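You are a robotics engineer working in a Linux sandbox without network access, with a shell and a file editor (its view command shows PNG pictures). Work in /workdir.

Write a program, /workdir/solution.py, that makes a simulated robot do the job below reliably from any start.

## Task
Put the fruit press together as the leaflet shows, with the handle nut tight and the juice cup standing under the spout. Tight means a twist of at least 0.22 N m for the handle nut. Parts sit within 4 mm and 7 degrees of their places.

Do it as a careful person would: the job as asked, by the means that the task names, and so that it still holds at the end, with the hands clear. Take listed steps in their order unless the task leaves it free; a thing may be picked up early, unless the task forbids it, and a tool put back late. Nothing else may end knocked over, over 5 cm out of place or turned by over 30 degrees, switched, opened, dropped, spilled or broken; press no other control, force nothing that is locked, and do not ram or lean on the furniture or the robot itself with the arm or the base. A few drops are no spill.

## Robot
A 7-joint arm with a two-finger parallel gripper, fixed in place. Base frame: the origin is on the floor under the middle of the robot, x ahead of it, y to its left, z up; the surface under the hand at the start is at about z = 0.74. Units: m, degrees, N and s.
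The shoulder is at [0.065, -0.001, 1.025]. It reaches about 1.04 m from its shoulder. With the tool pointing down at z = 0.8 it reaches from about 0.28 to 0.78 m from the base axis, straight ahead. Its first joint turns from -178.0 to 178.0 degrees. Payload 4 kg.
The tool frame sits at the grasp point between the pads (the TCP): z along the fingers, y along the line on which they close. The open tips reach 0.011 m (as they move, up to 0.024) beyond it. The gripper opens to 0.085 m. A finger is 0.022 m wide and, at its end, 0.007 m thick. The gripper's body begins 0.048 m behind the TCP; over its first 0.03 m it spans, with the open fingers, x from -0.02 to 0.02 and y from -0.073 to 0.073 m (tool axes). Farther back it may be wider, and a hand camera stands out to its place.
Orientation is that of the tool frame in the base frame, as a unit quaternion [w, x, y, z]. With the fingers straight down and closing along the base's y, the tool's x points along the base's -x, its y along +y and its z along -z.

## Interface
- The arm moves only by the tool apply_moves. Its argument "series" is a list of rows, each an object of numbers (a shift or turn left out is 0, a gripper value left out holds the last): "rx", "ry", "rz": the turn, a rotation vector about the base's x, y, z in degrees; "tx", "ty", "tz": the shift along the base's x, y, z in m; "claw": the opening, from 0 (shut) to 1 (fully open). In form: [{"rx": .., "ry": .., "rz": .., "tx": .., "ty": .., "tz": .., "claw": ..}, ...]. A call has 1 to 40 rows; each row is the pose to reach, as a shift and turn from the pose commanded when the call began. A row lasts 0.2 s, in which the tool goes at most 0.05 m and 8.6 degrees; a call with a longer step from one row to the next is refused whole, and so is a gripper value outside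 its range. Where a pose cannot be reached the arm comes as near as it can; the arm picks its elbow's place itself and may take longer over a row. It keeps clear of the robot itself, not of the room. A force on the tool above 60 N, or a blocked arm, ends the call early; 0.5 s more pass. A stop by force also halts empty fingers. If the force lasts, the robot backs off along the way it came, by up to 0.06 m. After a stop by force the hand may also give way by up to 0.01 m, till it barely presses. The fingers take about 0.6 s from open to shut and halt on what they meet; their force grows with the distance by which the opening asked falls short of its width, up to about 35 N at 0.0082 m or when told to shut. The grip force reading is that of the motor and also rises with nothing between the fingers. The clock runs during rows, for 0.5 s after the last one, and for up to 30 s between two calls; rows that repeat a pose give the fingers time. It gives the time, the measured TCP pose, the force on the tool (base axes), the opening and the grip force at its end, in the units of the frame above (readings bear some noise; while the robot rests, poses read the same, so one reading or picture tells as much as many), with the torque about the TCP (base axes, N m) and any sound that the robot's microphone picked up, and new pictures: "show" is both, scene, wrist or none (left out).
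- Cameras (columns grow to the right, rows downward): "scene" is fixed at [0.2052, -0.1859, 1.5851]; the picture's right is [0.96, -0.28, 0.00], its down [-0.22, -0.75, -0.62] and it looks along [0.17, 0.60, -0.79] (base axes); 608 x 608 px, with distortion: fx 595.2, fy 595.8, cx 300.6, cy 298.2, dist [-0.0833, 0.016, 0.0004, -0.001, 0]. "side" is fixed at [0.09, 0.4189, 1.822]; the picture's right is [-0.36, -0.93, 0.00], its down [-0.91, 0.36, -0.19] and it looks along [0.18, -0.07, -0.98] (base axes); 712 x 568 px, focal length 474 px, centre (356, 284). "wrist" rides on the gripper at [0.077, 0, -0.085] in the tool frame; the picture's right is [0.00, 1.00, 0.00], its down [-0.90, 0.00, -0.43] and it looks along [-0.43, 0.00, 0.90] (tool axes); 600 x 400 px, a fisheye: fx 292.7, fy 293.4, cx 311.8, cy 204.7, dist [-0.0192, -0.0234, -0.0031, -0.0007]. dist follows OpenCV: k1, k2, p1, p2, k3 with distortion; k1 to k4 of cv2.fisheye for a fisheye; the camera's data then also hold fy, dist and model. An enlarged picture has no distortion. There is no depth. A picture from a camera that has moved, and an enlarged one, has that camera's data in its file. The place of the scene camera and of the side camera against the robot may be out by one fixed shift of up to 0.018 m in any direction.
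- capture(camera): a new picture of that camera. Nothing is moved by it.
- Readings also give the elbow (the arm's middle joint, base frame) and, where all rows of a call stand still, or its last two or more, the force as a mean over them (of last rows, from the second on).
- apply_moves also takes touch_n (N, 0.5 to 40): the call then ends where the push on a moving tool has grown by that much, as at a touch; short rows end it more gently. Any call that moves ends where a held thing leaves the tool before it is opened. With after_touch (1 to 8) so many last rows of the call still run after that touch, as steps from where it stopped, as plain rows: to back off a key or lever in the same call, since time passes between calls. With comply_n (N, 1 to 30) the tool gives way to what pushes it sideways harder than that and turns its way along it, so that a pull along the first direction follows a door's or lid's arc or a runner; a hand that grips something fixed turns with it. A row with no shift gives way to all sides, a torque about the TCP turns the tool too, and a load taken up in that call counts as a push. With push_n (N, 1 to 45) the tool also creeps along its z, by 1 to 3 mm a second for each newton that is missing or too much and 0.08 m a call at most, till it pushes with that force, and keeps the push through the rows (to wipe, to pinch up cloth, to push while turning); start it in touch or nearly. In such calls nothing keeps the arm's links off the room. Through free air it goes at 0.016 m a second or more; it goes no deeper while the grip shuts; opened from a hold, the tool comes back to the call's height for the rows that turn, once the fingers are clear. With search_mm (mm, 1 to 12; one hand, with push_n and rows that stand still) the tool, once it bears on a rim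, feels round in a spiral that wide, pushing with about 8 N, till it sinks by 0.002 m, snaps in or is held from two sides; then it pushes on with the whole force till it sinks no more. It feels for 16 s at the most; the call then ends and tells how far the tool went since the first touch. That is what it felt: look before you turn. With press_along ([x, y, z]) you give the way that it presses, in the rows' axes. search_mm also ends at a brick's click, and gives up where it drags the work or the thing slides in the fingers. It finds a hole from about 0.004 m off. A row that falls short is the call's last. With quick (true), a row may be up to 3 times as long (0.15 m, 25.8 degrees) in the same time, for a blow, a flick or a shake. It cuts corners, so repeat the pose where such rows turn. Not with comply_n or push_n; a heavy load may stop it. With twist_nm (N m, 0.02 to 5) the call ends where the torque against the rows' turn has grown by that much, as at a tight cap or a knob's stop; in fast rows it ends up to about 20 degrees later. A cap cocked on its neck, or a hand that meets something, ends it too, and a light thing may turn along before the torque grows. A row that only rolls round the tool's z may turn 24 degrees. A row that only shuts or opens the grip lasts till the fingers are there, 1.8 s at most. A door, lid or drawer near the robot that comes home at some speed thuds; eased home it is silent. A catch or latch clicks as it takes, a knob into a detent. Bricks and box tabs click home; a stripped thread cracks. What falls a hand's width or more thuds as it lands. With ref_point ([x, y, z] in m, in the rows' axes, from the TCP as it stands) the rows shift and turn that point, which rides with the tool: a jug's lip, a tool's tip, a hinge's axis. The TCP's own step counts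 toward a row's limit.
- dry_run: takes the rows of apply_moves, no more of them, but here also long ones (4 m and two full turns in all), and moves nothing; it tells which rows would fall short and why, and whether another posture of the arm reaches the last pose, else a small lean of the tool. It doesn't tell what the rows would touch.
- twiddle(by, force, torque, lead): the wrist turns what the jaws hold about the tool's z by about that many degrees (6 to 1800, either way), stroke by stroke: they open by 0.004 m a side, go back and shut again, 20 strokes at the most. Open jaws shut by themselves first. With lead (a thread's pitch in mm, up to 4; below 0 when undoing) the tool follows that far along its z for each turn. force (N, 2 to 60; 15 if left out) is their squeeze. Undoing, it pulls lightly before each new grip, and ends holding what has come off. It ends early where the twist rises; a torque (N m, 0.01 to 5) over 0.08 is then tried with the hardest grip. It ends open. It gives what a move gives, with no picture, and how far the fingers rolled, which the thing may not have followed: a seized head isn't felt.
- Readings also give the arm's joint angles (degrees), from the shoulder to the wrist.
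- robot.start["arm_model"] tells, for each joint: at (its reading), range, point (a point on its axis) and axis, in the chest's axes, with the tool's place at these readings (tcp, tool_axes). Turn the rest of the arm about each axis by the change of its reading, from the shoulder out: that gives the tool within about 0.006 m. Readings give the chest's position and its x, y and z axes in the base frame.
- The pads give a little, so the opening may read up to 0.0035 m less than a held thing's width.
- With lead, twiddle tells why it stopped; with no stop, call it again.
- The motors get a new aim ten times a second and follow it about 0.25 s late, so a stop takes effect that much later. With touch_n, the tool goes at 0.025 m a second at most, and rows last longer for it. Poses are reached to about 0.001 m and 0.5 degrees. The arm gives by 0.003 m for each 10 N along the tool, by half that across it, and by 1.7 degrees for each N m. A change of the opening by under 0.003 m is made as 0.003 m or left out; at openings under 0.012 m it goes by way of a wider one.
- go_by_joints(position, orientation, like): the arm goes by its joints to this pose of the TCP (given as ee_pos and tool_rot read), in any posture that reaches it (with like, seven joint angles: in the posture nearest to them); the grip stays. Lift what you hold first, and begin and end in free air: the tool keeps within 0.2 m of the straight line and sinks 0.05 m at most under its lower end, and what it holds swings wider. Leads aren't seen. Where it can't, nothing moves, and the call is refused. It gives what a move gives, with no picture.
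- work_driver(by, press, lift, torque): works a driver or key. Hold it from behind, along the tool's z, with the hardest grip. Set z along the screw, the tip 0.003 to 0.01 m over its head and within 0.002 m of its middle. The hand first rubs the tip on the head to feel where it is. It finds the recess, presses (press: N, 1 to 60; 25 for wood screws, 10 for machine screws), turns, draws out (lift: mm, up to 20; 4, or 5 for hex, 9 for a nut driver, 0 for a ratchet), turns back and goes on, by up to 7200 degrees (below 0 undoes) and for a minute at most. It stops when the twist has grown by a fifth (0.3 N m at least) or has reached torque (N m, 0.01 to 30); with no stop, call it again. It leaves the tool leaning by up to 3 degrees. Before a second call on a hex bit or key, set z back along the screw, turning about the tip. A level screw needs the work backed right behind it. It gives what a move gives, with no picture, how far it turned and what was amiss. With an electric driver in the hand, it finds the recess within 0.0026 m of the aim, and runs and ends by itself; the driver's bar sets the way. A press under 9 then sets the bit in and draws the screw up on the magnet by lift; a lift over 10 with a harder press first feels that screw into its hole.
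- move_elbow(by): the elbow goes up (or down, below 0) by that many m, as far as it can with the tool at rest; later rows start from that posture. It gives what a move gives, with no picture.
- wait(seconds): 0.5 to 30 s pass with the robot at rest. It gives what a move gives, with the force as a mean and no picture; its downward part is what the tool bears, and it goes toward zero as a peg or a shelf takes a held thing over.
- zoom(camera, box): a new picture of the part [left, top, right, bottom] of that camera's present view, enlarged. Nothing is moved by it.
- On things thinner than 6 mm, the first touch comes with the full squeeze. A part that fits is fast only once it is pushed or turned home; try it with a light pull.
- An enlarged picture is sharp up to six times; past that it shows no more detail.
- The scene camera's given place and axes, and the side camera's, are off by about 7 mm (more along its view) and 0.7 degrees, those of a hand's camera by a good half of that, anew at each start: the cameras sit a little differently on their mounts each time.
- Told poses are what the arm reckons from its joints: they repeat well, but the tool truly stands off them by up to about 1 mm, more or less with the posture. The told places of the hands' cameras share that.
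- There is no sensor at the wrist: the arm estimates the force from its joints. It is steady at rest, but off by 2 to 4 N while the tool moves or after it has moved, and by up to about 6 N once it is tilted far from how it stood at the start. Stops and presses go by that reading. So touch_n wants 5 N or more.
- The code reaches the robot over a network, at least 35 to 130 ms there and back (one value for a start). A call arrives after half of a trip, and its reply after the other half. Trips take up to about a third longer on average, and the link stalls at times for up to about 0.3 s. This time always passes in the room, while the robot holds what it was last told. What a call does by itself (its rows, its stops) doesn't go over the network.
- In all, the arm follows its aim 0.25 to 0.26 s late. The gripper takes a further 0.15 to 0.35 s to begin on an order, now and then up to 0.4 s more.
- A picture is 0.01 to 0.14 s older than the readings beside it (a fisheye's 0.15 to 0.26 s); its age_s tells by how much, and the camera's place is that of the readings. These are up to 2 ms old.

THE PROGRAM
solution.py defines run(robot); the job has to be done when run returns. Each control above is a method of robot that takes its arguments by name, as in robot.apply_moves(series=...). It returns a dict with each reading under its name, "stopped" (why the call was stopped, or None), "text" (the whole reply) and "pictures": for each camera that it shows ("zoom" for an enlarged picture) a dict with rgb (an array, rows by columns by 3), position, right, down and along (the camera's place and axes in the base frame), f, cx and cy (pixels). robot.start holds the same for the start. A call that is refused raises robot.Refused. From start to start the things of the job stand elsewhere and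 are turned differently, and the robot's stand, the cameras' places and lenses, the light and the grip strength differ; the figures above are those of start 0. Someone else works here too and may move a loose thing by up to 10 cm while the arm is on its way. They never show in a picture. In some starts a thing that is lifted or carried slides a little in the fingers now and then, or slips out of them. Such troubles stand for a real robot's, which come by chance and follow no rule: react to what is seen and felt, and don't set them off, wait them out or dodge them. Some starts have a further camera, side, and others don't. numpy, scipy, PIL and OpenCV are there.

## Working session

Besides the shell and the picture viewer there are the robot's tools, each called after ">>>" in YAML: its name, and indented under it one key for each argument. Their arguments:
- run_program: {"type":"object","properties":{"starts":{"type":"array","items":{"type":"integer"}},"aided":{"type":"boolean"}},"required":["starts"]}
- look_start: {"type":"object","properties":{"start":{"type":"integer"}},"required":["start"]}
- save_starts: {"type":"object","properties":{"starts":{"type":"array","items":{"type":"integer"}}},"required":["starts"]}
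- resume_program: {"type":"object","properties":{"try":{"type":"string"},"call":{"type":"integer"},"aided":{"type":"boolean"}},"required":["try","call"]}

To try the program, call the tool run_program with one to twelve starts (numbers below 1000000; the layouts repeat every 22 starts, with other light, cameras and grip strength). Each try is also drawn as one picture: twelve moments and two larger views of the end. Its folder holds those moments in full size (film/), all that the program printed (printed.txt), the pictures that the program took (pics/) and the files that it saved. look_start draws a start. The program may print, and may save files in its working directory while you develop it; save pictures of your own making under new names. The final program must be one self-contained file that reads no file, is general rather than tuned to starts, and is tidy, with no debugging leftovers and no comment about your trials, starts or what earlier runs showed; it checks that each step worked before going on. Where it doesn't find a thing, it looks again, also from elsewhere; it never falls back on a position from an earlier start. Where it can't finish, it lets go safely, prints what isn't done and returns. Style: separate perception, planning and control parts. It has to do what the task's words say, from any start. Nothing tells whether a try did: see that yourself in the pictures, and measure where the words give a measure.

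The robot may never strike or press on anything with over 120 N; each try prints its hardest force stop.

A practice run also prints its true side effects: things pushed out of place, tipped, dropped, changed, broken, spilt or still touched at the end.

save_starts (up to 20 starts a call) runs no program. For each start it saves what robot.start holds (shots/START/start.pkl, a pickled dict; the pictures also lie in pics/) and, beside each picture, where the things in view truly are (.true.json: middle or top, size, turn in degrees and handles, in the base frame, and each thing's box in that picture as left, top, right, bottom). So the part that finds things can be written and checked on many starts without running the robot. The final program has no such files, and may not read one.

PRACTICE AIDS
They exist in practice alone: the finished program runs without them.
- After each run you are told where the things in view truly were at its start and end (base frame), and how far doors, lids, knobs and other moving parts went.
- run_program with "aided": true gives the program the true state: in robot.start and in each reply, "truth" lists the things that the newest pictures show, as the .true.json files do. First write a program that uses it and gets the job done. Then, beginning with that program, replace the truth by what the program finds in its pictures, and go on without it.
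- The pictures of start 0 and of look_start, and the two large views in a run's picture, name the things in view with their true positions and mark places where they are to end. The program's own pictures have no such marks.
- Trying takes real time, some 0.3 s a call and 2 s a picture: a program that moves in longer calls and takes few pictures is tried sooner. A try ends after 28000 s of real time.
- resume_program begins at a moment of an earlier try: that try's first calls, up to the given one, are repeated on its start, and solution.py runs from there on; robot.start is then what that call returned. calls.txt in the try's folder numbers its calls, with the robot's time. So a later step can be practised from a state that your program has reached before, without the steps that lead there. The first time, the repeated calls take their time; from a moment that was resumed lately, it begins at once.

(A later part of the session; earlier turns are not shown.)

>>> run_program:
  starts: [23,24,25,27,28,29,31,33,34,35,36,39]

```text
start 23: the program ran to its end; ended at 1436 s after 704 calls; force stops 0; side effects: none; picture: runs/019_start23/film.png
truly, at the start (base frame, m): press base middle [0.32, 0.529, 0.839], turned -42.0 degrees; socket ring middle [0.142, 0.838, 0.756], turned -47.0 degrees; top hoop middle [0.003, 0.737, 0.756], turned 133.0 degrees; stave middle [0.37, 0.326, 0.785], turned -46.0 degrees; stave middle [0.408, 0.286, 0.785], turned -46.0 degrees; stave middle [0.445, 0.246, 0.785], turned -46.0 degrees; stave middle [0.483, 0.206, 0.785], turned -46.0 degrees; stave middle [0.521, 0.167, 0.785], turned -46.0 degrees; stave middle [0.417, 0.371, 0.785], turned -46.0 degrees; stave middle [0.455, 0.331, 0.785], turned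 -46.0 degrees; stave middle [0.493, 0.291, 0.785], turned -46.0 degrees; stave middle [0.53, 0.251, 0.785], turned -46.0 degrees; stave middle [0.568, 0.211, 0.785], turned -46.0 degrees; drain disc middle [0.092, 0.613, 0.76], turned 93.0 degrees; pressing plate middle [0.192, 0.68, 0.762], turned 133.0 degrees; spacer block middle [0.482, 0.419, 0.756], turned 134.0 degrees
truly, at the end (base frame, m): press base middle [0.32, 0.529, 0.839], turned -42.0 degrees; socket ring middle [0.342, 0.555, 0.82], turned -42.0 degrees; top hoop middle [0.342, 0.556, 0.884], turned 121.0 degrees; stave middle [0.29, 0.561, 0.852], turned -96.0 degrees; stave middle [0.321, 0.508, 0.852], turned -25.0 degrees; stave middle [0.381, 0.521, 0.852], turned 48.0 degrees; stave middle [0.386, 0.582, 0.852], turned 121.0 degrees; stave middle [0.33, 0.606, 0.852], turned 13.0 degrees; stave middle [0.303, 0.59, 0.852], turned -131.0 degrees; stave middle [0.296, 0.529, 0.852], turned 120.0 degrees; stave middle [0.353, 0.505, 0.852], turned 12.0 degrees; stave middle [0.394, 0.55, 0.852], turned 84.0 degrees; stave middle [0.362, 0.603, 0.852], turned -24.0 degrees; drain disc middle [0.341, 0.555, 0.824], turned 69.0 degrees; pressing plate middle [0.342, 0.555, 0.85], turned 132.0 degrees; spacer block middle [0.342, 0.555, 0.872], turned 158.0 degrees
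The stave was held up 11 mm above its seat.
The stave was held up 13 mm above its seat.
The stave was held up 11 mm above its seat.
The stave was held up 11 mm above its seat.
The stave was held up 11 mm above its seat.
The stave was held up 11 mm above its seat.
The stave was held up 12 mm above its seat.
The stave was held up 11 mm above its seat.
The stave was held up 12 mm above its seat.
Trying again: the stave doesn't go in.
The stave was held up 12 mm above its seat.
The stave was held up 13 mm above its seat.
The stave was held up 14 mm above its seat.
Trying again: the stave doesn't go in.
The press is assembled, the handle nut is tight and the cup stands under the spout.

start 24: the program ran to its end; ended at 512 s after 244 calls; force stops 0; side effects: none; picture: runs/019_start24/film.png
truly, at the start (base frame, m): press base middle [0.437, 0.44, 0.839], turned -45.0 degrees; socket ring middle [0.236, 0.786, 0.756], turned -44.0 degrees; top hoop middle [0.101, 0.645, 0.756], turned 36.0 degrees; stave middle [0.466, 0.208, 0.785], turned -45.0 degrees; stave middle [0.505, 0.169, 0.785], turned -45.0 degrees; stave middle [0.543, 0.13, 0.785], turned -45.0 degrees; stave middle [0.582, 0.091, 0.785], turned -45.0 degrees; stave middle [0.62, 0.051, 0.785], turned -45.0 degrees; stave middle [0.512, 0.254, 0.785], turned -45.0 degrees; stave middle [0.551, 0.215, 0.785], turned -45.0 degrees; stave middle [0.589, 0.175, 0.785], turned -45.0 degrees; stave middle [0.628, 0.136, 0.785], turned -45.0 degrees; stave middle [0.667, 0.097, 0.785], turned -45.0 degrees; drain disc middle [0.225, 0.482, 0.76], turned 46.0 degrees; pressing plate middle [0.3, 0.578, 0.762], turned 135.0 degrees; spacer block middle [0.612, 0.323, 0.756],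 turned 151.0 degrees
truly, at the end (base frame, m): press base middle [0.437, 0.44, 0.839], turned -45.0 degrees; socket ring middle [0.462, 0.463, 0.82], turned -45.0 degrees; top hoop middle [0.101, 0.645, 0.756], turned 36.0 degrees; stave middle [0.466, 0.208, 0.785], turned -45.0 degrees; stave middle [0.416, 0.44, 0.853], turned 116.0 degrees; stave middle [0.47, 0.411, 0.853], turned 9.0 degrees; stave middle [0.466, 0.305, 0.745], turned -45.0 degrees; stave middle [0.509, 0.486, 0.853], turned 117.0 degrees; stave middle [0.426, 0.5, 0.853], turned 45.0 degrees; stave middle [0.411, 0.471, 0.853], turned 80.0 degrees; stave middle [0.438, 0.416, 0.853], turned -27.0 degrees; stave middle [0.499, 0.426, 0.853], turned 45.0 degrees; stave middle [0.514, 0.454, 0.853], turned 81.0 degrees; drain disc middle [0.462, 0.463, 0.824], turned -22.0 degrees; pressing plate middle [0.3, 0.578, 0.762], turned 135.0 degrees; spacer block middle [0.612, 0.323, 0.756], turned 151.0 degrees
Trying again: the socket ring slipped out of the hand.
Trying again: the stave slipped out of the hand.
Stopped: the hand can't get at the stave.
Not done: stave, stave, top hoop, pressing plate, spacer block, spacer block, spacer block, washer, handle nut, juice cup

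start 25: the program ran to its end; ended at 489 s after 235 calls; force stops 0; side effects: none; picture: runs/019_start25/film.png
truly, at the start (base frame, m): press base middle [0.41, 0.474, 0.839], turned -45.0 degrees; socket ring middle [0.192, 0.811, 0.756], turned 107.0 degrees; top hoop middle [0.062, 0.686, 0.756], turned 126.0 degrees; stave middle [0.435, 0.251, 0.785], turned -45.0 degrees; stave middle [0.474, 0.212, 0.785], turned -45.0 degrees; stave middle [0.513, 0.173, 0.785], turned -45.0 degrees; stave middle [0.552, 0.134, 0.785], turned -45.0 degrees; stave middle [0.59, 0.095, 0.785], turned -45.0 degrees; stave middle [0.481, 0.297, 0.785], turned -45.0 degrees; stave middle [0.52, 0.258, 0.785], turned -45.0 degrees; stave middle [0.559, 0.219, 0.785], turned -45.0 degrees; stave middle [0.598, 0.18, 0.785], turned -45.0 degrees; stave middle [0.636, 0.141, 0.785], turned -45.0 degrees; drain disc middle [0.13, 0.512, 0.76], turned 123.0 degrees; pressing plate middle [0.219, 0.59, 0.762], turned -87.0 degrees; spacer block middle [0.547, 0.391, 0.756], turned -32.0 degrees
truly, at the end (base frame, m): press base middle [0.41, 0.474, 0.839], turned -45.0 degrees; socket ring middle [0.435, 0.497, 0.82], turned 135.0 degrees; top hoop middle [0.062, 0.686, 0.756], turned 126.0 degrees; stave middle [0.384, 0.506, 0.853], turned 81.0 degrees; stave middle [0.388, 0.474, 0.853], turned 117.0 degrees; stave middle [0.408, 0.393, 0.791], turned 0.0 degrees; stave middle [0.473, 0.461, 0.853], turned 45.0 degrees; stave middle [0.482, 0.521, 0.853], turned 117.0 degrees; stave middle [0.399, 0.534, 0.853], turned 45.0 degrees; stave middle [0.52, 0.258, 0.785], turned -45.0 degrees; stave middle [0.412, 0.451, 0.853], turned -27.0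 degrees; stave middle [0.444, 0.446, 0.853], turned 9.0 degrees; stave middle [0.487, 0.489, 0.853], turned 81.0 degrees; drain disc middle [0.435, 0.497, 0.824], turned 111.0 degrees; pressing plate middle [0.219, 0.59, 0.762], turned -87.0 degrees; spacer block middle [0.547, 0.391, 0.756], turned -32.0 degrees
Trying again: the stave slipped out of the hand.
The stave was held up 12 mm above its seat.
Stopped: the hand can't get at the stave.
Not done: stave, stave, top hoop, pressing plate, spacer block, spacer block, spacer block, washer, handle nut, juice cup

start 27: the program crashed; ended at 333 s after 159 calls; force stops 0; side effects: none; picture: runs/019_start27/film.png
truly, at the start (base frame, m): press base middle [0.335, 0.494, 0.839], turned -46.0 degrees; socket ring middle [0.146, 0.788, 0.756], turned -151.0 degrees; top hoop middle [0.007, 0.651, 0.756], turned 135.0 degrees; stave middle [0.359, 0.236, 0.785], turned -45.0 degrees; stave middle [0.398, 0.197, 0.785], turned -45.0 degrees; stave middle [0.437, 0.158, 0.785], turned -45.0 degrees; stave middle [0.476, 0.119, 0.785], turned -45.0 degrees; stave middle [0.515, 0.081, 0.785], turned -45.0 degrees; stave middle [0.405, 0.282, 0.785], turned -45.0 degrees; stave middle [0.444, 0.243, 0.785], turned -45.0 degrees; stave middle [0.483, 0.204, 0.785], turned -45.0 degrees; stave middle [0.522, 0.166, 0.785], turned -45.0 degrees; stave middle [0.56, 0.127, 0.785], turned -45.0 degrees; drain disc middle [0.091, 0.517, 0.76], turned 45.0 degrees; pressing plate middle [0.198, 0.601, 0.762], turned 135.0 degrees; spacer block middle [0.458, 0.351, 0.756], turned 46.0 degrees
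truly, at the end (base frame, m): press base middle [0.335, 0.494, 0.839], turned -46.0 degrees; socket ring middle [0.358, 0.517, 0.82], turned 134.0 degrees; top hoop middle [0.007, 0.651, 0.756], turned 135.0 degrees; stave middle [0.409, 0.508, 0.852], turned 80.0 degrees; stave middle [0.382, 0.563, 0.852], turned -29.0 degrees; stave middle [0.436, 0.158, 0.785], turned -45.0 degrees; stave middle [0.475, 0.119, 0.785], turned -45.0 degrees; stave middle [0.515, 0.08, 0.785], turned -45.0 degrees; stave middle [0.394, 0.48, 0.853], turned 44.0 degrees; stave middle [0.405, 0.54, 0.852], turned 115.0 degrees; stave middle [0.35, 0.569, 0.853], turned 8.0 degrees; stave middle [0.521, 0.165, 0.785], turned -45.0 degrees; stave middle [0.56, 0.126, 0.785], turned -45.0 degrees; drain disc middle [0.358, 0.518, 0.824], turned -5.0 degrees; pressing plate middle [0.198, 0.601, 0.762], turned 135.0 degrees; spacer block middle [0.457, 0.35, 0.756], turned 46.0 degrees
Traceback (most recent call last):
  File "solution.py", line 1841, in run
    try: _run(_Robot(robot))
         ~~~~^^^^^^^^^^^^^^^
  File "solution.py", line 1732, in run
    assembler.assemble()
    ~~~~~~~~~~~~~~~~~~^^
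  File "solution.py", line 1710, in assemble
    self.carry_out(self.to_do[0])
    ~~~~~~~~~~~~~~^^^^^^^^^^^^^^^
  File "solution.py", line 1797, in g
    try: r = f(self, *a, **k)
             ~^^^^^^^^^^^^^^^
  File "solution.py", line 1701, in carry_out
    return self.place()
           ~~~~~~~~~~^^
  File "solution.py", line 1797, in g
    try: r = f(self, *a, **k)
             ~^^^^^^^^^^^^^^^
  File "solution.py", line 1639, in place
    self.world.loose += [found] * (fit.support > CONVINCING)
                        ~~~~~~~~^~~~~~~~~~~~~~~~~~~~~~~~~~~~
TypeError: can't multiply sequence by non-int of type 'numpy.bool'

start 28: the program ran to its end; ended at 1194 s after 578 calls; force stops 0; side effects: none; picture: runs/019_start28/film.png
truly, at the start (base frame, m): press base middle [0.371, 0.434, 0.839], turned -38.0 degrees; socket ring middle [0.177, 0.774, 0.756], turned -171.0 degrees; top hoop middle [0.042, 0.615, 0.756], turned 135.0 degrees; stave middle [0.4, 0.216, 0.785], turned -45.0 degrees; stave middle [0.438, 0.177, 0.785], turned -45.0 degrees; stave middle [0.477, 0.138, 0.785], turned -45.0 degrees; stave middle [0.516, 0.099, 0.785], turned -45.0 degrees; stave middle [0.555, 0.06, 0.785], turned -45.0 degrees; stave middle [0.445, 0.262, 0.785], turned -45.0 degrees; stave middle [0.484, 0.223, 0.785], turned -45.0 degrees; stave middle [0.523, 0.184, 0.785], turned -45.0 degrees; stave middle [0.562, 0.145, 0.785], turned -45.0 degrees; stave middle [0.601, 0.106, 0.785], turned -45.0 degrees; drain disc middle [0.083, 0.476, 0.76], turned 134.0 degrees; pressing plate middle [0.233, 0.566, 0.762], turned 135.0 degrees; spacer block middle [0.5, 0.329, 0.756], turned 86.0 degrees
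truly, at the end (base frame, m): press base middle [0.371, 0.434, 0.839], turned -38.0 degrees; socket ring middle [0.391, 0.46, 0.82], turned 142.0 degrees; top hoop middle [0.391, 0.459, 0.884], turned 141.0 degrees; stave middle [0.442, 0.458, 0.852], turned 88.0 degrees; stave middle [0.408, 0.508, 0.852], turned -20.0 degrees; stave middle [0.349, 0.492, 0.852], turned 52.0 degrees; stave middle [0.347, 0.431, 0.852], turned 124.0 degrees; stave middle [0.405, 0.41, 0.852], turned 16.0 degrees; stave middle [0.432, 0.428, 0.852], turned 52.0 degrees; stave middle [0.434, 0.489, 0.852], turned 124.0 degrees; stave middle [0.376, 0.51, 0.852], turned 16.0 degrees; stave middle [0.338, 0.461, 0.852], turned 88.0 degrees; stave middle [0.373, 0.411, 0.852], turned -20.0 degrees; drain disc middle [0.391, 0.46, 0.824], turned 51.0 degrees; pressing plate middle [0.391, 0.462, 0.85], turned 120.0 degrees; spacer block middle [0.391, 0.461, 0.872], turned 96.0 degrees
Trying again: the spacer block isn't where it was seen.
Trying again: the spacer block isn't where it was seen.
The press is assembled, the handle nut is tight and the cup stands under the spout.

start 29: the program crashed; ended at 562 s after 288 calls; force stops 0; side effects: none; picture: runs/019_start29/film.png
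truly, at the start (base frame, m): press base middle [0.376, 0.525, 0.839], turned -44.0 degrees; socket ring middle [0.221, 0.858, 0.756], turned -138.0 degrees; top hoop middle [0.078, 0.721, 0.756], turned 135.0 degrees; stave middle [0.435, 0.322, 0.785], turned -45.0 degrees; stave middle [0.474, 0.283, 0.785], turned -45.0 degrees; stave middle [0.513, 0.244, 0.785], turned -45.0 degrees; stave middle [0.552, 0.205, 0.785], turned -45.0 degrees; stave middle [0.59, 0.166, 0.785], turned -45.0 degrees; stave middle [0.481, 0.368, 0.785], turned -45.0 degrees; stave middle [0.52, 0.329, 0.785], turned -45.0 degrees; stave middle [0.559, 0.29, 0.785], turned -45.0 degrees; stave middle [0.598, 0.251, 0.785], turned -45.0 degrees; stave middle [0.636, 0.212, 0.785], turned -45.0 degrees; drain disc middle [0.161, 0.584, 0.76], turned 121.0 degrees; pressing plate middle [0.269, 0.672, 0.762], turned 135.0 degrees; spacer block middle [0.512, 0.172, 0.754], turned 47.0 degrees
truly, at the end (base frame, m): press base middle [0.376, 0.525, 0.839], turned -44.0 degrees; socket ring middle [0.401, 0.55, 0.82], turned 136.0 degrees; top hoop middle [0.078, 0.721, 0.756], turned 135.0 degrees; stave middle [0.453, 0.542, 0.853], turned 82.0 degrees; stave middle [0.426, 0.599, 0.853], turned 154.0 degrees; stave middle [0.513, 0.244, 0.785], turned -45.0 degrees; stave middle [0.552, 0.205, 0.785], turned -45.0 degrees; stave middle [0.591, 0.167, 0.785], turned -45.0 degrees; stave middle [0.438, 0.513, 0.853], turned 46.0 degrees; stave middle [0.447, 0.574, 0.852], turned 118.0 degrees; stave middle [0.467, 0.709, 0.745], turned 73.0 degrees; stave middle [0.598, 0.251, 0.785], turned -45.0 degrees; stave middle [0.637, 0.212, 0.785], turned -45.0 degrees; drain disc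 middle [0.4, 0.548, 0.824], turned 109.0 degrees; pressing plate middle [0.269, 0.672, 0.762], turned 135.0 degrees; spacer block middle [0.512, 0.172, 0.754], turned 47.0 degrees
The stave was held up 13 mm above its seat.
The stave was held up 12 mm above its seat.
The stave was held up 12 mm above its seat.
Trying again: the stave doesn't go in.
The stave was held up 10 mm above its seat.
The stave was held up 12 mm above its seat.
The stave was held up 11 mm above its seat.
Trying again: the stave doesn't go in.
The stave was held up 11 mm above its seat.
The stave was held up 12 mm above its seat.
The stave was held up 11 mm above its seat.
Trying again: the stave doesn't go in.
The stave was held up 12 mm above its seat.
Traceback (most recent call last):
  File "solution.py", line 1841, in run
    try: _run(_Robot(robot))
         ~~~~^^^^^^^^^^^^^^^
  File "solution.py", line 1732, in run
    assembler.assemble()
    ~~~~~~~~~~~~~~~~~~^^
  File "solution.py", line 1710, in assemble
    self.carry_out(self.to_do[0])
    ~~~~~~~~~~~~~~^^^^^^^^^^^^^^^
  File "solution.py", line 1797, in g
    try: r = f(self, *a, **k)
             ~^^^^^^^^^^^^^^^
  File "solution.py", line 1701, in carry_out
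    return self.place()
           ~~~~~~~~~~^^
  File "solution.py", line 1797, in g
    try: r = f(self, *a, **k)
             ~^^^^^^^^^^^^^^^
  File "solution.py", line 1639, in place
    self.world.loose += [found] * (fit.support > CONVINCING)
                        ~~~~~~~~^~~~~~~~~~~~~~~~~~~~~~~~~~~~
TypeError: can't multiply sequence by non-int of type 'numpy.bool'

start 31: the program ran to its end; ended at 1166 s after 562 calls; force stops 0; side effects: none; picture: runs/019_start31/film.png
truly, at the start (base frame, m): press base middle [0.363, 0.34, 0.839], turned -45.0 degrees; socket ring middle [0.129, 0.713, 0.756], turned -82.0 degrees; top hoop middle [0.042, 0.544, 0.756], turned 135.0 degrees; stave middle [0.39, 0.144, 0.785], turned -46.0 degrees; stave middle [0.428, 0.104, 0.785], turned -46.0 degrees; stave middle [0.466, 0.064, 0.785], turned -46.0 degrees; stave middle [0.504, 0.024, 0.785], turned -46.0 degrees; stave middle [0.541, -0.016, 0.785], turned -46.0 degrees; stave middle [0.437, 0.188, 0.785], turned -46.0 degrees; stave middle [0.475, 0.148, 0.785], turned -46.0 degrees; stave middle [0.513, 0.109, 0.785], turned -46.0 degrees; stave middle [0.551, 0.069, 0.785], turned -46.0 degrees; stave middle [0.589, 0.029, 0.785], turned -46.0 degrees; drain disc middle [0.12, 0.405, 0.76], turned -18.0 degrees; pressing plate middle [0.233, 0.495, 0.762], turned 135.0 degrees; spacer block middle [0.489, 0.211, 0.756], turned -6.0 degrees
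truly, at the end (base frame, m): press base middle [0.363, 0.339, 0.839], turned -45.0 degrees; socket ring middle [0.387, 0.363, 0.82], turned -45.0 degrees; top hoop middle [0.387, 0.363, 0.884], turned 134.0 degrees; stave middle [0.335, 0.37, 0.852], turned 81.0 degrees; stave middle [0.364, 0.316, 0.852], turned -27.0 degrees; stave middle [0.424, 0.326, 0.852], turned 46.0 degrees; stave middle [0.433, 0.386, 0.852], turned 118.0 degrees; stave middle [0.378, 0.414, 0.852], turned 10.0 degrees; stave middle [0.35, 0.399, 0.852], turned 46.0 degrees; stave middle [0.341, 0.338, 0.852], turned 117.0 degrees; stave middle [0.395, 0.311, 0.852], turned 9.0 degrees; stave middle [0.438, 0.355, 0.852], turned 82.0 degrees; stave middle [0.411, 0.41, 0.852], turned -27.0 degrees; drain disc middle [0.386, 0.363, 0.824], turned -120.0 degrees; pressing plate middle [0.387, 0.363, 0.85], turned 135.0 degrees; spacer block middle [0.387, 0.363, 0.872], turned -5.0 degrees
Trying again: the pressing plate isn't where it was seen.
The press is assembled, the handle nut is tight and the cup stands under the spout.

start 33: the program ran to its end; ended at 1216 s after 581 calls; force stops 0; side effects: none; picture: runs/019_start33/film.png
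truly, at the start (base frame, m): press base middle [0.327, 0.38, 0.839], turned -44.0 degrees; socket ring middle [0.122, 0.737, 0.756], turned 113.0 degrees; top hoop middle [-0.026, 0.619, 0.756], turned -53.0 degrees; stave middle [0.374, 0.186, 0.785], turned -46.0 degrees; stave middle [0.412, 0.146, 0.785], turned -46.0 degrees; stave middle [0.45, 0.106, 0.785], turned -46.0 degrees; stave middle [0.488, 0.067, 0.785], turned -46.0 degrees; stave middle [0.526, 0.027, 0.785], turned -46.0 degrees; stave middle [0.421, 0.231, 0.785], turned -46.0 degrees; stave middle [0.459, 0.191, 0.785], turned -46.0 degrees; stave middle [0.497, 0.151, 0.785], turned -46.0 degrees; stave middle [0.535, 0.112, 0.785], turned -46.0 degrees; stave middle [0.573, 0.072, 0.785], turned -46.0 degrees; drain disc middle [0.085, 0.474, 0.76], turned 49.0 degrees; pressing plate middle [0.209, 0.57, 0.762], turned 33.0 degrees; spacer block middle [0.479, 0.307, 0.756], turned 50.0 degrees
truly, at the end (base frame, m): press base middle [0.326, 0.38, 0.839], turned -44.0 degrees; socket ring middle [0.35, 0.403, 0.82], turned 136.0 degrees; top hoop middle [0.351, 0.403, 0.884], turned -67.0 degrees; stave middle [0.299, 0.41, 0.852], turned 82.0 degrees; stave middle [0.327, 0.356, 0.852], turned -26.0 degrees; stave middle [0.388, 0.366, 0.852], turned 46.0 degrees; stave middle [0.395, 0.428, 0.852], turned 118.0 degrees; stave middle [0.341, 0.454, 0.852], turned 11.0 degrees; stave middle [0.312, 0.439, 0.852], turned 47.0 degrees; stave middle [0.304, 0.379, 0.852], turned 117.0 degrees; stave middle [0.358, 0.351, 0.852], turned 11.0 degrees; stave middle [0.401, 0.395, 0.852], turned 82.0 degrees; stave middle [0.373, 0.449, 0.852], turned -26.0 degrees; drain disc middle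 [0.35, 0.404, 0.824], turned -40.0 degrees; pressing plate middle [0.35, 0.403, 0.85], turned 42.0 degrees; spacer block middle [0.35, 0.404, 0.872], turned 1.0 degrees
Trying again: the spacer block slipped out of the hand.
The press is assembled, the handle nut is tight and the cup stands under the spout.

start 34: the program ran to its end; ended at 1355 s after 633 calls; force stops 0; side effects: none; picture: runs/019_start34/film.png
truly, at the start (base frame, m): press base middle [0.384, 0.435, 0.839], turned -46.0 degrees; socket ring middle [0.177, 0.721, 0.756], turned -45.0 degrees; top hoop middle [0.042, 0.615, 0.756], turned 135.0 degrees; stave middle [0.399, 0.219, 0.785], turned -45.0 degrees; stave middle [0.438, 0.18, 0.785], turned -45.0 degrees; stave middle [0.477, 0.142, 0.785], turned -45.0 degrees; stave middle [0.517, 0.103, 0.785], turned -45.0 degrees; stave middle [0.556, 0.065, 0.785], turned -45.0 degrees; stave middle [0.445, 0.265, 0.785], turned -45.0 degrees; stave middle [0.484, 0.227, 0.785], turned -45.0 degrees; stave middle [0.523, 0.188, 0.785], turned -45.0 degrees; stave middle [0.562, 0.15, 0.785], turned -45.0 degrees; stave middle [0.601, 0.111, 0.785], turned -45.0 degrees; drain disc middle [0.132, 0.453, 0.76], turned 21.0 degrees; pressing plate middle [0.233, 0.566, 0.762], turned 135.0 degrees; spacer block middle [0.384, 0.158, 0.754], turned 59.0 degrees
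truly, at the end (base frame, m): press base middle [0.384, 0.435, 0.839], turned -46.0 degrees; socket ring middle [0.41, 0.459, 0.82], turned -46.0 degrees; top hoop middle [0.411, 0.46, 0.884], turned 133.0 degrees; stave middle [0.358, 0.468, 0.852], turned 80.0 degrees; stave middle [0.385, 0.414, 0.852], turned -28.0 degrees; stave middle [0.446, 0.422, 0.852], turned 44.0 degrees; stave middle [0.457, 0.482, 0.852], turned 116.0 degrees; stave middle [0.403, 0.511, 0.852], turned 8.0 degrees; stave middle [0.374, 0.497, 0.852], turned 44.0 degrees; stave middle [0.363, 0.436, 0.852], turned 116.0 degrees; stave middle [0.417, 0.408, 0.852], turned 8.0 degrees; stave middle [0.461, 0.45, 0.852], turned 80.0 degrees; stave middle [0.435, 0.505, 0.852], turned -28.0 degrees; drain disc middle [0.41, 0.459, 0.824], turned -70.0 degrees; pressing plate middle [0.41, 0.459, 0.85], turned 152.0 degrees; spacer block middle [0.41, 0.459, 0.888], turned -32.0 degrees
The stave was held up 12 mm above its seat.
The stave was held up 12 mm above its seat.
The stave was held up 12 mm above its seat.
The stave was held up 12 mm above its seat.
Trying again: the stave doesn't go in.
The stave was held up 12 mm above its seat.
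Trying again: the fingers didn't close on the washer.
Trying again: the washer isn't where it was seen.
The press is assembled, the handle nut is tight and the cup stands under the spout.

start 35: the program ran to its end; ended at 1492 s after 755 calls; force stops 0; side effects: none; picture: runs/019_start35/film.png
truly, at the start (base frame, m): press base middle [0.278, 0.493, 0.839], turned -38.0 degrees; socket ring middle [0.122, 0.856, 0.756], turned 141.0 degrees; top hoop middle [-0.039, 0.786, 0.756], turned 138.0 degrees; stave middle [0.362, 0.331, 0.785], turned -48.0 degrees; stave middle [0.4, 0.29, 0.785], turned -48.0 degrees; stave middle [0.437, 0.25, 0.785], turned -48.0 degrees; stave middle [0.474, 0.209, 0.785], turned -48.0 degrees; stave middle [0.511, 0.169, 0.785], turned -48.0 degrees; stave middle [0.41, 0.375, 0.785], turned -48.0 degrees; stave middle [0.448, 0.334, 0.785], turned -48.0 degrees; stave middle [0.485, 0.294, 0.785], turned -48.0 degrees; stave middle [0.522, 0.253, 0.785], turned -48.0 degrees; stave middle [0.559, 0.212, 0.785], turned -48.0 degrees; drain disc middle [0.059, 0.589, 0.76], turned 135.0 degrees; pressing plate middle [0.198, 0.672, 0.762], turned 135.0 degrees; spacer block middle [0.476, 0.421, 0.756], turned 132.0 degrees
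truly, at the end (base frame, m): press base middle [0.278, 0.493, 0.839], turned -38.0 degrees; socket ring middle [0.298, 0.521, 0.82], turned 142.0 degrees; top hoop middle [0.298, 0.521, 0.884], turned 100.0 degrees; stave middle [0.257, 0.553, 0.852], turned -128.0 degrees; stave middle [0.246, 0.523, 0.852], turned -92.0 degrees; stave middle [0.313, 0.471, 0.852], turned -164.0 degrees; stave middle [0.35, 0.52, 0.852], turned 89.0 degrees; stave middle [0.315, 0.569, 0.852], turned -20.0 degrees; stave middle [0.255, 0.492, 0.852], turned -55.0 degrees; stave middle [0.284, 0.571, 0.852], turned 16.0 degrees; stave middle [0.281, 0.472, 0.852], turned -20.0 degrees; stave middle [0.34, 0.49, 0.852], turned 52.0 degrees; stave middle [0.342, 0.55, 0.852], turned 124.0 degrees; drain disc middle [0.299, 0.521, 0.824], turned 119.0 degrees; pressing plate middle [0.299, 0.521, 0.85], turned 139.0 degrees; spacer block middle [0.298, 0.52, 0.872], turned 125.0 degrees
The stave was held up 11 mm above its seat.
The stave was held up 11 mm above its seat.
The stave was held up 11 mm above its seat.
Trying again: the stave doesn't go in.
The stave was held up 11 mm above its seat.
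Trying again: the stave slipped out of the hand.
The stave was held up 11 mm above its seat.
The stave was held up 11 mm above its seat.
The stave was held up 11 mm above its seat.
The stave was held up 12 mm above its seat.
Trying again: the stave doesn't go in.
The stave was held up 12 mm above its seat.
The stave was held up 11 mm above its seat.
The stave was held up 10 mm above its seat.
The stave was held up 12 mm above its seat.
Trying again: the stave doesn't go in.
The stave was held up 12 mm above its seat.
The spacer block was held up 52 mm above its seat.
Trying again: the fingers didn't close on the washer.
Trying again: the washer isn't where it was seen.
Trying again: the fingers didn't close on the washer.
The press is assembled, the handle nut is tight and the cup stands under the spout.

start 36: the program ran to its end; ended at 477 s after 241 calls; force stops 0; side effects: none; picture: runs/019_start36/film.png
truly, at the start (base frame, m): press base middle [0.339, 0.544, 0.839], turned -45.0 degrees; socket ring middle [0.147, 0.837, 0.756], turned -48.0 degrees; top hoop middle [0.001, 0.781, 0.756], turned 43.0 degrees; stave middle [0.364, 0.322, 0.785], turned -45.0 degrees; stave middle [0.403, 0.283, 0.785], turned -45.0 degrees; stave middle [0.442, 0.244, 0.785], turned -45.0 degrees; stave middle [0.481, 0.205, 0.785], turned -45.0 degrees; stave middle [0.52, 0.166, 0.785], turned -45.0 degrees; stave middle [0.41, 0.368, 0.785], turned -45.0 degrees; stave middle [0.449, 0.329, 0.785], turned -45.0 degrees; stave middle [0.488, 0.29, 0.785], turned -45.0 degrees; stave middle [0.527, 0.251, 0.785], turned -45.0 degrees; stave middle [0.566, 0.212, 0.785], turned -45.0 degrees; drain disc middle [0.054, 0.584, 0.76], turned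 143.0 degrees; pressing plate middle [0.195, 0.678, 0.762], turned 132.0 degrees; spacer block middle [0.457, 0.454, 0.756], turned 68.0 degrees
truly, at the end (base frame, m): press base middle [0.339, 0.544, 0.839], turned -45.0 degrees; socket ring middle [0.363, 0.568, 0.82], turned -45.0 degrees; top hoop middle [0.001, 0.781, 0.756], turned 43.0 degrees; stave middle [0.311, 0.576, 0.853], turned -99.0 degrees; stave middle [0.339, 0.521, 0.852], turned -27.0 degrees; stave middle [0.4, 0.531, 0.853], turned 45.0 degrees; stave middle [0.409, 0.592, 0.853], turned 117.0 degrees; stave middle [0.519, 0.165, 0.785], turned -45.0 degrees; stave middle [0.325, 0.604, 0.853], turned -136.0 degrees; stave middle [0.316, 0.544, 0.852], turned -63.0 degrees; stave middle [0.371, 0.516, 0.853], turned 9.0 degrees; stave middle [0.414, 0.56, 0.853], turned 81.0 degrees; stave middle [0.054, 0.585, 0.786], turned -90.0 degrees; drain disc middle [0.363, 0.569, 0.824], turned 116.0 degrees; pressing plate middle [0.195, 0.678, 0.762], turned 132.0 degrees; spacer block middle [0.455, 0.452, 0.756], turned 69.0 degrees
The stave was held up 11 mm above its seat.
Stopped: the hand can't get at the stave.
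Not done: stave, stave, top hoop, pressing plate, spacer block, spacer block, spacer block, washer, handle nut, juice cup

start 39: the program ran to its end; ended at 1214 s after 607 calls; force stops 0; side effects: none; picture: runs/019_start39/film.png
truly, at the start (base frame, m): press base middle [0.479, 0.467, 0.839], turned -42.0 degrees; socket ring middle [0.279, 0.769, 0.756], turned -45.0 degrees; top hoop middle [0.171, 0.647, 0.756], turned -51.0 degrees; stave middle [0.505, 0.242, 0.785], turned -43.0 degrees; stave middle [0.545, 0.204, 0.785], turned -43.0 degrees; stave middle [0.585, 0.166, 0.785], turned -43.0 degrees; stave middle [0.625, 0.128, 0.785], turned -43.0 degrees; stave middle [0.665, 0.091, 0.785], turned -43.0 degrees; stave middle [0.55, 0.289, 0.785], turned -43.0 degrees; stave middle [0.59, 0.251, 0.785], turned -43.0 degrees; stave middle [0.63, 0.213, 0.785], turned -43.0 degrees; stave middle [0.67, 0.176, 0.785], turned -43.0 degrees; stave middle [0.71, 0.138, 0.785], turned -43.0 degrees; drain disc middle [0.217, 0.492, 0.76], turned -15.0 degrees; pressing plate middle [0.352, 0.616, 0.762], turned 121.0 degrees; spacer block middle [0.584, 0.325, 0.756], turned 168.0 degrees
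truly, at the end (base frame, m): press base middle [0.479, 0.467, 0.839], turned -42.0 degrees; socket ring middle [0.501, 0.493, 0.82], turned -42.0 degrees; top hoop middle [0.502, 0.494, 0.884], turned -86.0 degrees; stave middle [0.45, 0.499, 0.852], turned 84.0 degrees; stave middle [0.481, 0.446, 0.852], turned -24.0 degrees; stave middle [0.54, 0.459, 0.852], turned 48.0 degrees; stave middle [0.546, 0.52, 0.852], turned 120.0 degrees; stave middle [0.491, 0.544, 0.852], turned 12.0 degrees; stave middle [0.463, 0.528, 0.852], turned 48.0 degrees; stave middle [0.457, 0.468, 0.852], turned 120.0 degrees; stave middle [0.513, 0.443, 0.852], turned 12.0 degrees; stave middle [0.553, 0.488, 0.852], turned 84.0 degrees; stave middle [0.522, 0.542, 0.852], turned -24.0 degrees; drain disc middle [0.502, 0.492, 0.824], turned -65.0 degrees; pressing plate middle [0.501, 0.492, 0.85], turned 139.0 degrees; spacer block middle [0.501, 0.493, 0.872], turned 170.0 degrees
The stave was held up 11 mm above its seat.
The stave was held up 11 mm above its seat.
The stave was held up 11 mm above its seat.
The stave was held up 11 mm above its seat.
The press is assembled, the handle nut is tight and the cup stands under the spout.
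```

```bash
cd /workdir/runs; for s in 24 25 33 35; do echo "=== $s"; grep -n -B7 -A12 "slipped" 019_start$s/log.txt | cut -c1-250; done
```

```text
=== 24
3-[76|c25] survey disc92 cup91 washer90 ring90 plate88 hoop87 stave84 stave84 stave83 block83 block82 block82 stave79 stave79 stave77 nut77 stave76 stave75 stave69 stave65 lacking [] 11
4-[76|c25] STEP 0 socket ring
5-[83|c27]   v001 refit ring [237.0 785.2 748.7] y136.4 t0.3 s0.84/0.84 n384 d[0.2, 0.2, 0.6] r[-0.1, -0.1, -0.0]
6-[86|c29]   v002 refit ring [236.7 785.3 748.4] y136.4 t0.3 s0.82/0.82 n314 d[-0.3, 0.1, -0.3] r[-0.1, -0.2, 0.0]
7-[86|c29]   plan L27 k(27, 2, -52.9, 300) d0 c2.0 tw 0.0 q [64, 63, -22, 56, 27, 38, -11]
8-[91|c31]   gripped gap 19.6 force 34.8 F[1.7, -0.6, 1.7]
9-[91|c32]   ! apply_moves {} contact_force: [1.2, -0.7, -1.6] | finger_gap: 0.0 | joint angles: [66.5, 57.1, -25.0, 33.2, 22.0, 65.2, -3.7] | heard: thud | stopped in row 12: the held thing left the tool; the commanded pose is now the measured one
10:[94|c32]   X move the socket ring slipped out of the hand
11-[94|c32]   > search
12-[115|c44]   v003 refit ring [237.0 789.1 748.7] y129.4 t0.3 s0.85/0.85 n384 d[0.1, -0.0, 1.1] r[-0.1, -0.0, -0.0]
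13-[119|c46]   v004 refit ring [236.4 789.6 748.4] y129.5 t0.2 s0.84/0.84 n313 d[-0.6, 0.5, -0.3] r[-0.1, -0.2, 0.0]
14-[119|c46]   plan L27 k(27, 2, -52.9, 300) d0 c2.0 tw 0.0 q [68, 62, -15, 57, 26, 37, -20]
15-[124|c48]   gripped gap 20.0 force 35.4 F[-0.2, -1.2, 0.3]
16-[131|c51]   v005 refit_held ring [438.0 371.7 959.6] y129.3 t2.5 s0.51/0.51 n282 d[3.1, 0.0, 1.1] r[-2.4, 2.6, 4.3]
17-[131|c52]   v006 refit_press base [462.2 462.9 740.1] y-45.4 t0.1 s0.88/0.88 n234 d[0.2, 0.2, 0.2] r[-0.1, 0.0, -0.0]
18-[136|c54]   v007 refit_held ring [462.4 463.5 840.1] y133.8 t0.7 s0.77/0.77 n286 d[0.1, -0.4, 1.0] r[-0.0, -0.8, 0.9]
19-[136|c55]   v008 refit_press base [461.9 463.1 740.3] y-46.6 t0.1 s0.82/0.82 n129 d[-0.2, 0.3, 0.4] r[-0.1, 0.0, -1.2]
20-[136|c55]     seen e[-0.2, -0.5, 27.9] r[0.6, 0.1, 0.5]
21-[136|c55]   place L27 k(27, 2, -52.9, 300) d0 c0.8 q [16, 48, -36, 83, 16, 37, 31]
22-[138|c56]     pre  e[1.2, 0.5, 30.5] r[0.3, -0.1, -0.0]
--
130-[411|c196]   v058 inspect stave [498.8 424.3 816.5] y-135.4 t0.6 s0.92/0.92 n98 d[-0.5, 0.0, 0.8] r[-0.5, -0.3, -0.2]
131-[411|c196] STEP 8 stave
132-[416|c198]   v059 refit stave [582.0 89.9 749.8] y134.3 t0.1 s0.91/0.91 n134 d[-0.4, 0.2, 2.7] r[0.9, 0.1, 0.1]
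133-[419|c200]   v060 refit stave [582.2 89.7 749.0] y134.6 t0.0 s0.93/0.93 n133 d[0.2, -0.2, -0.8] r[-0.0, -0.0, 0.3]
134-[419|c200]   plan L20 k(20, 60, 0.0, 180) d0 c1.4 tw 0.0 q [48, 40, 42, 99, -13, 40, -53]
135-[424|c202]   gripped gap 9.9 force 34.8 F[-0.1, -1.0, 0.6]
136-[427|c204]   ! apply_moves {} contact_force: [2.0, -0.2, -2.0] | finger_gap: 0.0 | joint angles: [40.2, 21.6, 17.0, 83.2, -13.1, 57.3, 20.3] | heard: thud | stopped in row 16: the held thing left the tool; the commanded pose is now the measured o
137:[431|c204]   X move the stave slipped out of the hand
138-[436|c206]   v061 refit stave [667.0 96.9 750.0] y134.6 t0.2 s0.93/0.93 n136 d[-0.7, 0.8, 2.9] r[0.5, 0.6, 0.4]
139-[439|c208]   v062 refit stave [667.0 96.3 748.9] y134.5 t0.1 s0.92/0.92 n112 d[-0.0, -0.5, -1.1] r[0.0, -0.1, -0.1]
140-[439|c208]   plan L27 k(27, 54, 0.0, 180) d0 c1.4 tw 0.0 q [47, 48, 42, 86, -10, 42, -58]
141-[444|c210]   gripped gap 9.9 force 34.2 F[-0.4, 0.4, 0.2]
142-[453|c213]   v063 refit_held stave [499.0 360.0 957.0] y-99.6 t0.4 s0.92/0.92 n53 d[-0.5, -0.4, -0.2] r[-0.1, -0.1, 0.3]
143-[453|c214]   v064 refit_press ring [462.1 461.7 812.8] y134.6 t0.1 s0.79/0.79 n181 d[-0.4, -0.3, 0.9] r[0.0, -0.1, -0.2]
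144-[457|c216]   v065 refit_held stave [512.6 453.2 837.7] y-99.4 t0.1 s0.92/0.92 n53 d[0.1, 0.0, -0.1] r[-0.0, 0.0, 0.1]
145-[457|c217]   v066 refit_press ring [462.1 461.9 812.4] y134.6 t0.1 s0.84/0.84 n126 d[-0.2, 0.2, 0.5] r[-0.0, -0.1, 0.0]
146-[457|c217]     seen e[0.3, -0.7, 22.2] r[-0.0, 0.1, 0.0]
147-[457|c217]   place L27 k(27, 54, 0.0, 180) d0 c1.4 q [33, 38, -5, 83, -24, 42, 60]
148-[459|c218]     pre  e[-0.3, -0.8, 22.4] r[-0.2, 0.1, 0.1]
149-[463|c219]     post e[-0.3, -0.3, 0.8] r[-0.2, 0.1, 0.1] False
=== 25
93-[310|c140]   v042 inspect stave [413.0 451.3 816.8] y152.7 t0.8 s0.96/0.96 n93 d[0.6, -0.4, 0.8] r[0.4, -0.7, -0.2]
94-[310|c140] STEP 6 stave
95-[314|c142]   v043 refit stave [512.6 173.8 750.1] y134.4 t0.1 s0.92/0.92 n134 d[0.1, 0.1, 2.7] r[0.5, -0.1, 0.3]
96-[317|c144]   v044 refit stave [513.2 173.6 749.2] y134.6 t0.4 s0.92/0.92 n133 d[0.4, -0.6, -0.9] r[0.3, -0.2, 0.2]
97-[317|c144]   plan L20 k(20, 60, 0.0, 180) d0 c1.6 tw 0.0 q [48, 34, 19, 102, 14, 42, -88]
98-[322|c146]   gripped gap 10.1 force 31.8 F[0.1, -1.9, -0.4]
99-[325|c148]   ! apply_moves {} contact_force: [0.0, -0.8, -0.1] | finger_gap: 0.0 | joint angles: [63.5, 22.3, 1.8, 81.6, 17.4, 66.2, -62.1] | heard: thud | stopped in row 11: the held thing left the tool; the commanded pose is now the measured one
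100:[328|c148]   X move the stave slipped out of the hand
101-[331|c150]   v045 refit stave [597.8 180.8 750.0] y134.7 t0.2 s0.94/0.94 n135 d[0.1, 0.2, 2.7] r[1.2, 0.8, 0.6]
102-[334|c152]   v046 refit stave [597.7 180.6 749.4] y134.7 t0.3 s0.94/0.94 n133 d[-0.2, -0.3, -0.6] r[0.2, -0.1, -0.1]
103-[334|c152]   plan L20 k(20, 60, 0.0, 180) d0 c1.5 tw 0.0 q [40, 41, 17, 87, 11, 48, -81]
104-[339|c154]   gripped gap 10.1 force 31.8 F[-0.8, -0.8, -0.1]
105-[346|c157]   v047 refit_held stave [371.5 433.0 959.6] y-171.6 t0.8 s0.82/0.82 n72 d[-0.5, -0.6, -0.2] r[-0.7, -0.2, 0.1]
106-[346|c158]   v048 refit_press ring [435.0 496.8 813.4] y134.9 t0.1 s0.81/0.81 n269 d[-0.2, -0.8, 0.9] r[0.1, -0.0, -0.0]
107-[350|c160]   v049 refit_held stave [443.2 446.4 838.8] y-171.0 t0.4 s0.84/0.84 n72 d[-0.0, -0.0, 0.1] r[0.1, -0.0, -0.1]
108-[350|c161]   v050 refit_press ring [435.3 497.2 813.3] y134.9 t0.0 s0.81/0.81 n195 d[0.3, 0.3, 0.8] r[-0.0, -0.0, -0.0]
109-[350|c161]     seen e[-0.1, -0.6, 22.5] r[-0.4, 0.0, 0.2]
110-[350|c161]   place L20 k(20, 60, 0.0, 180) d0 c1.5 q [58, 34, 2, 87, 18, 47, -59]
111-[352|c162]     pre  e[1.2, -0.5, 21.0] r[0.3, -0.3, 0.2]
112-[356|c163]     post e[0.1, -0.3, -0.3] r[-0.2, -0.1, -0.3] False
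=== 33
244-[664|c334]   v112 inspect block [348.9 403.9 881.0] y0.6 t2.3 s0.77/0.77 n107 d[-1.1, -0.9, -0.3] r[1.7, -1.7, 0.0]
245-[664|c334] STEP 16 spacer block
246-[669|c336]   v113 refit block [596.1 128.8 748.3] y0.0 t0.5 s0.87/0.87 n164 d[-1.4, 1.5, 2.7] r[0.2, -0.1, 0.0]
247-[672|c338]   v114 refit block [595.6 128.8 748.9] y0.0 t0.1 s0.84/0.84 n164 d[-0.5, -0.1, 0.6] r[-0.1, -0.1, -0.0]
248-[672|c338]   plan L10 k(10, 2.5, 0.0, 0.0) d0 c0.6 tw 0.0 q [1, 44, -15, 94, 9, 35, 28]
249-[677|c340]   gripped gap 46.7 force 24.8 F[-0.4, -0.1, 1.2]
250-[680|c342]   ! apply_moves {} contact_force: [-0.7, 0.3, 2.4] | finger_gap: 0.0297 | joint angles: [19.0, 24.5, -19.2, 87.9, 7.2, 59.2, 6.0] | heard: thud | stopped in row 8: the held thing left the tool; the commanded pose is now the measured on
251:[682|c342]   X move the spacer block slipped out of the hand
252-[682|c342]   > search
253-[687|c346]   v115 refit block [511.2 258.0 747.7] y-0.1 t5.8 s0.78/0.78 n154 d[-0.9, -0.2, 1.7] r[-1.2, 3.8, -0.1]
254-[690|c348]   v116 refit block [509.4 258.8 748.7] y0.1 t0.5 s0.84/0.84 n164 d[-0.2, 0.6, 1.1] r[0.8, 5.7, 0.1]
255-[690|c348]   plan L10 k(10, 2.5, 0.0, 0.0) d0 c0.6 tw 0.0 q [27, 38, -8, 108, 25, 21, -25]
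256-[696|c350]   gripped gap 45.5 force 25.6 F[-0.6, 0.2, 2.7]
257-[703|c353]   v117 refit_held block [326.6 381.4 966.3] y15.6 t0.2 s0.74/0.74 n147 d[0.7, -0.8, -0.0] r[-0.1, -0.2, -0.0]
258-[703|c354]   v118 refit_press base [349.8 404.1 741.2] y-44.4 t0.1 s0.78/0.78 n149 d[0.2, 0.0, 0.7] r[-0.1, -0.1, -0.0]
259-[705|c356]   v119 refit_held block [349.3 404.7 947.9] y15.6 t0.5 s0.71/0.71 n147 d[-0.0, 0.0, -0.1] r[0.2, 0.6, 0.0]
260-[705|c357]   v120 refit_press base [349.5 404.1 741.2] y-43.8 t0.1 s0.71/0.71 n91 d[-0.4, 0.2, 0.7] r[-0.1, -0.0, 0.7]
261-[705|c357]     seen e[-0.1, 0.2, 50.8] r[0.3, -0.6, -0.7]
262-[705|c357]   place L10 k(10, 2.5, 0.0, 0.0) d0 c0.6 q [36, 25, -29, 93, 18, 57, -24]
263-[707|c358]     pre  e[1.0, 0.2, 50.9] r[0.3, 0.1, -0.1]
=== 35
97-[274|c129]   v040 inspect stave [256.7 552.6 816.4] y52.5 t0.5 s0.94/0.94 n105 d[-0.1, 0.8, 0.4] r[-0.6, -0.1, 0.1]
98-[274|c129] STEP 3 stave
99-[279|c131]   v041 refit stave [447.8 335.4 750.3] y132.4 t0.2 s0.90/0.90 n115 d[0.4, -0.4, 2.2] r[0.3, 0.2, 0.2]
100-[282|c133]   v042 refit stave [447.5 335.6 749.5] y132.4 t0.1 s0.89/0.89 n110 d[-0.3, 0.2, -0.7] r[0.1, -0.0, -0.0]
101-[282|c133]   plan L20 k(20, 60, 0.0, 0) d0 c1.8 tw 0.0 q [-3, 57, -61, 84, 31, 62, 75]
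102-[287|c135]   gripped gap 9.9 force 28.4 F[0.5, 0.8, 0.1]
103-[287|c136]   ! apply_moves {} contact_force: [0.5, 0.9, 1.0] | finger_gap: 0.0 | joint angles: [-2.2, 55.1, -62.6, 82.9, 30.0, 65.6, 74.4] | stopped in row 7: the held thing left the tool; the commanded pose is now the measured one
104:[288|c136]   X move the stave slipped out of the hand
105-[291|c138]   ! go_by_joints {} contact_force: [0.0, 1.3, 0.5] | finger_gap: 0.0 | joint angles: [26.9, 32.9, -2.8, 74.1, -18.1, 78.3, 107.8]
106-[298|c141]   v043 refit stave [399.6 292.3 750.2] y132.2 t0.7 s0.83/0.83 n120 d[1.2, -0.8, 3.2] r[-0.3, -1.1, -0.1]
107-[300|c143]   v044 refit stave [399.7 291.4 749.3] y132.4 t0.1 s0.90/0.90 n109 d[-0.2, -0.6, -0.8] r[0.1, -0.0, 0.2]
108-[300|c143]   plan L20 k(20, 60, 0.0, 0) d0 c1.9 tw 0.0 q [22, 35, -5, 99, -21, 54, 119]
109-[305|c145]   gripped gap 9.9 force 28.6 F[1.2, 0.7, 1.0]
110-[311|c148]   v045 refit_held stave [243.5 448.4 959.9] y88.3 t0.8 s0.90/0.90 n68 d[-0.5, 0.7, -0.0] r[0.3, -0.1, 0.3]
111-[311|c149]   v046 refit_press ring [298.1 521.2 813.2] y142.4 t0.0 s0.85/0.85 n324 d[0.4, 0.2, 0.8] r[-0.0, 0.0, -0.0]
112-[315|c151]   v047 refit_held stave [246.1 522.5 837.6] y88.3 t0.2 s0.89/0.89 n68 d[-0.1, -0.0, 0.1] r[-0.0, 0.0, -0.0]
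113-[315|c152]   v048 refit_press ring [298.0 521.1 813.3] y142.4 t0.1 s0.81/0.81 n166 d[-0.1, -0.1, 0.9] r[0.1, 0.1, -0.0]
114-[315|c152]     seen e[-0.0, -0.0, 21.2] r[-0.3, -0.1, -0.1]
115-[315|c152]   place L20 k(20, 60, 0.0, 0) d0 c1.9 q [63, 27, -4, 98, -8, 35, 27]
116-[317|c153]     pre  e[-1.2, -0.4, 22.3] r[-0.3, 0.4, 0.4]
```

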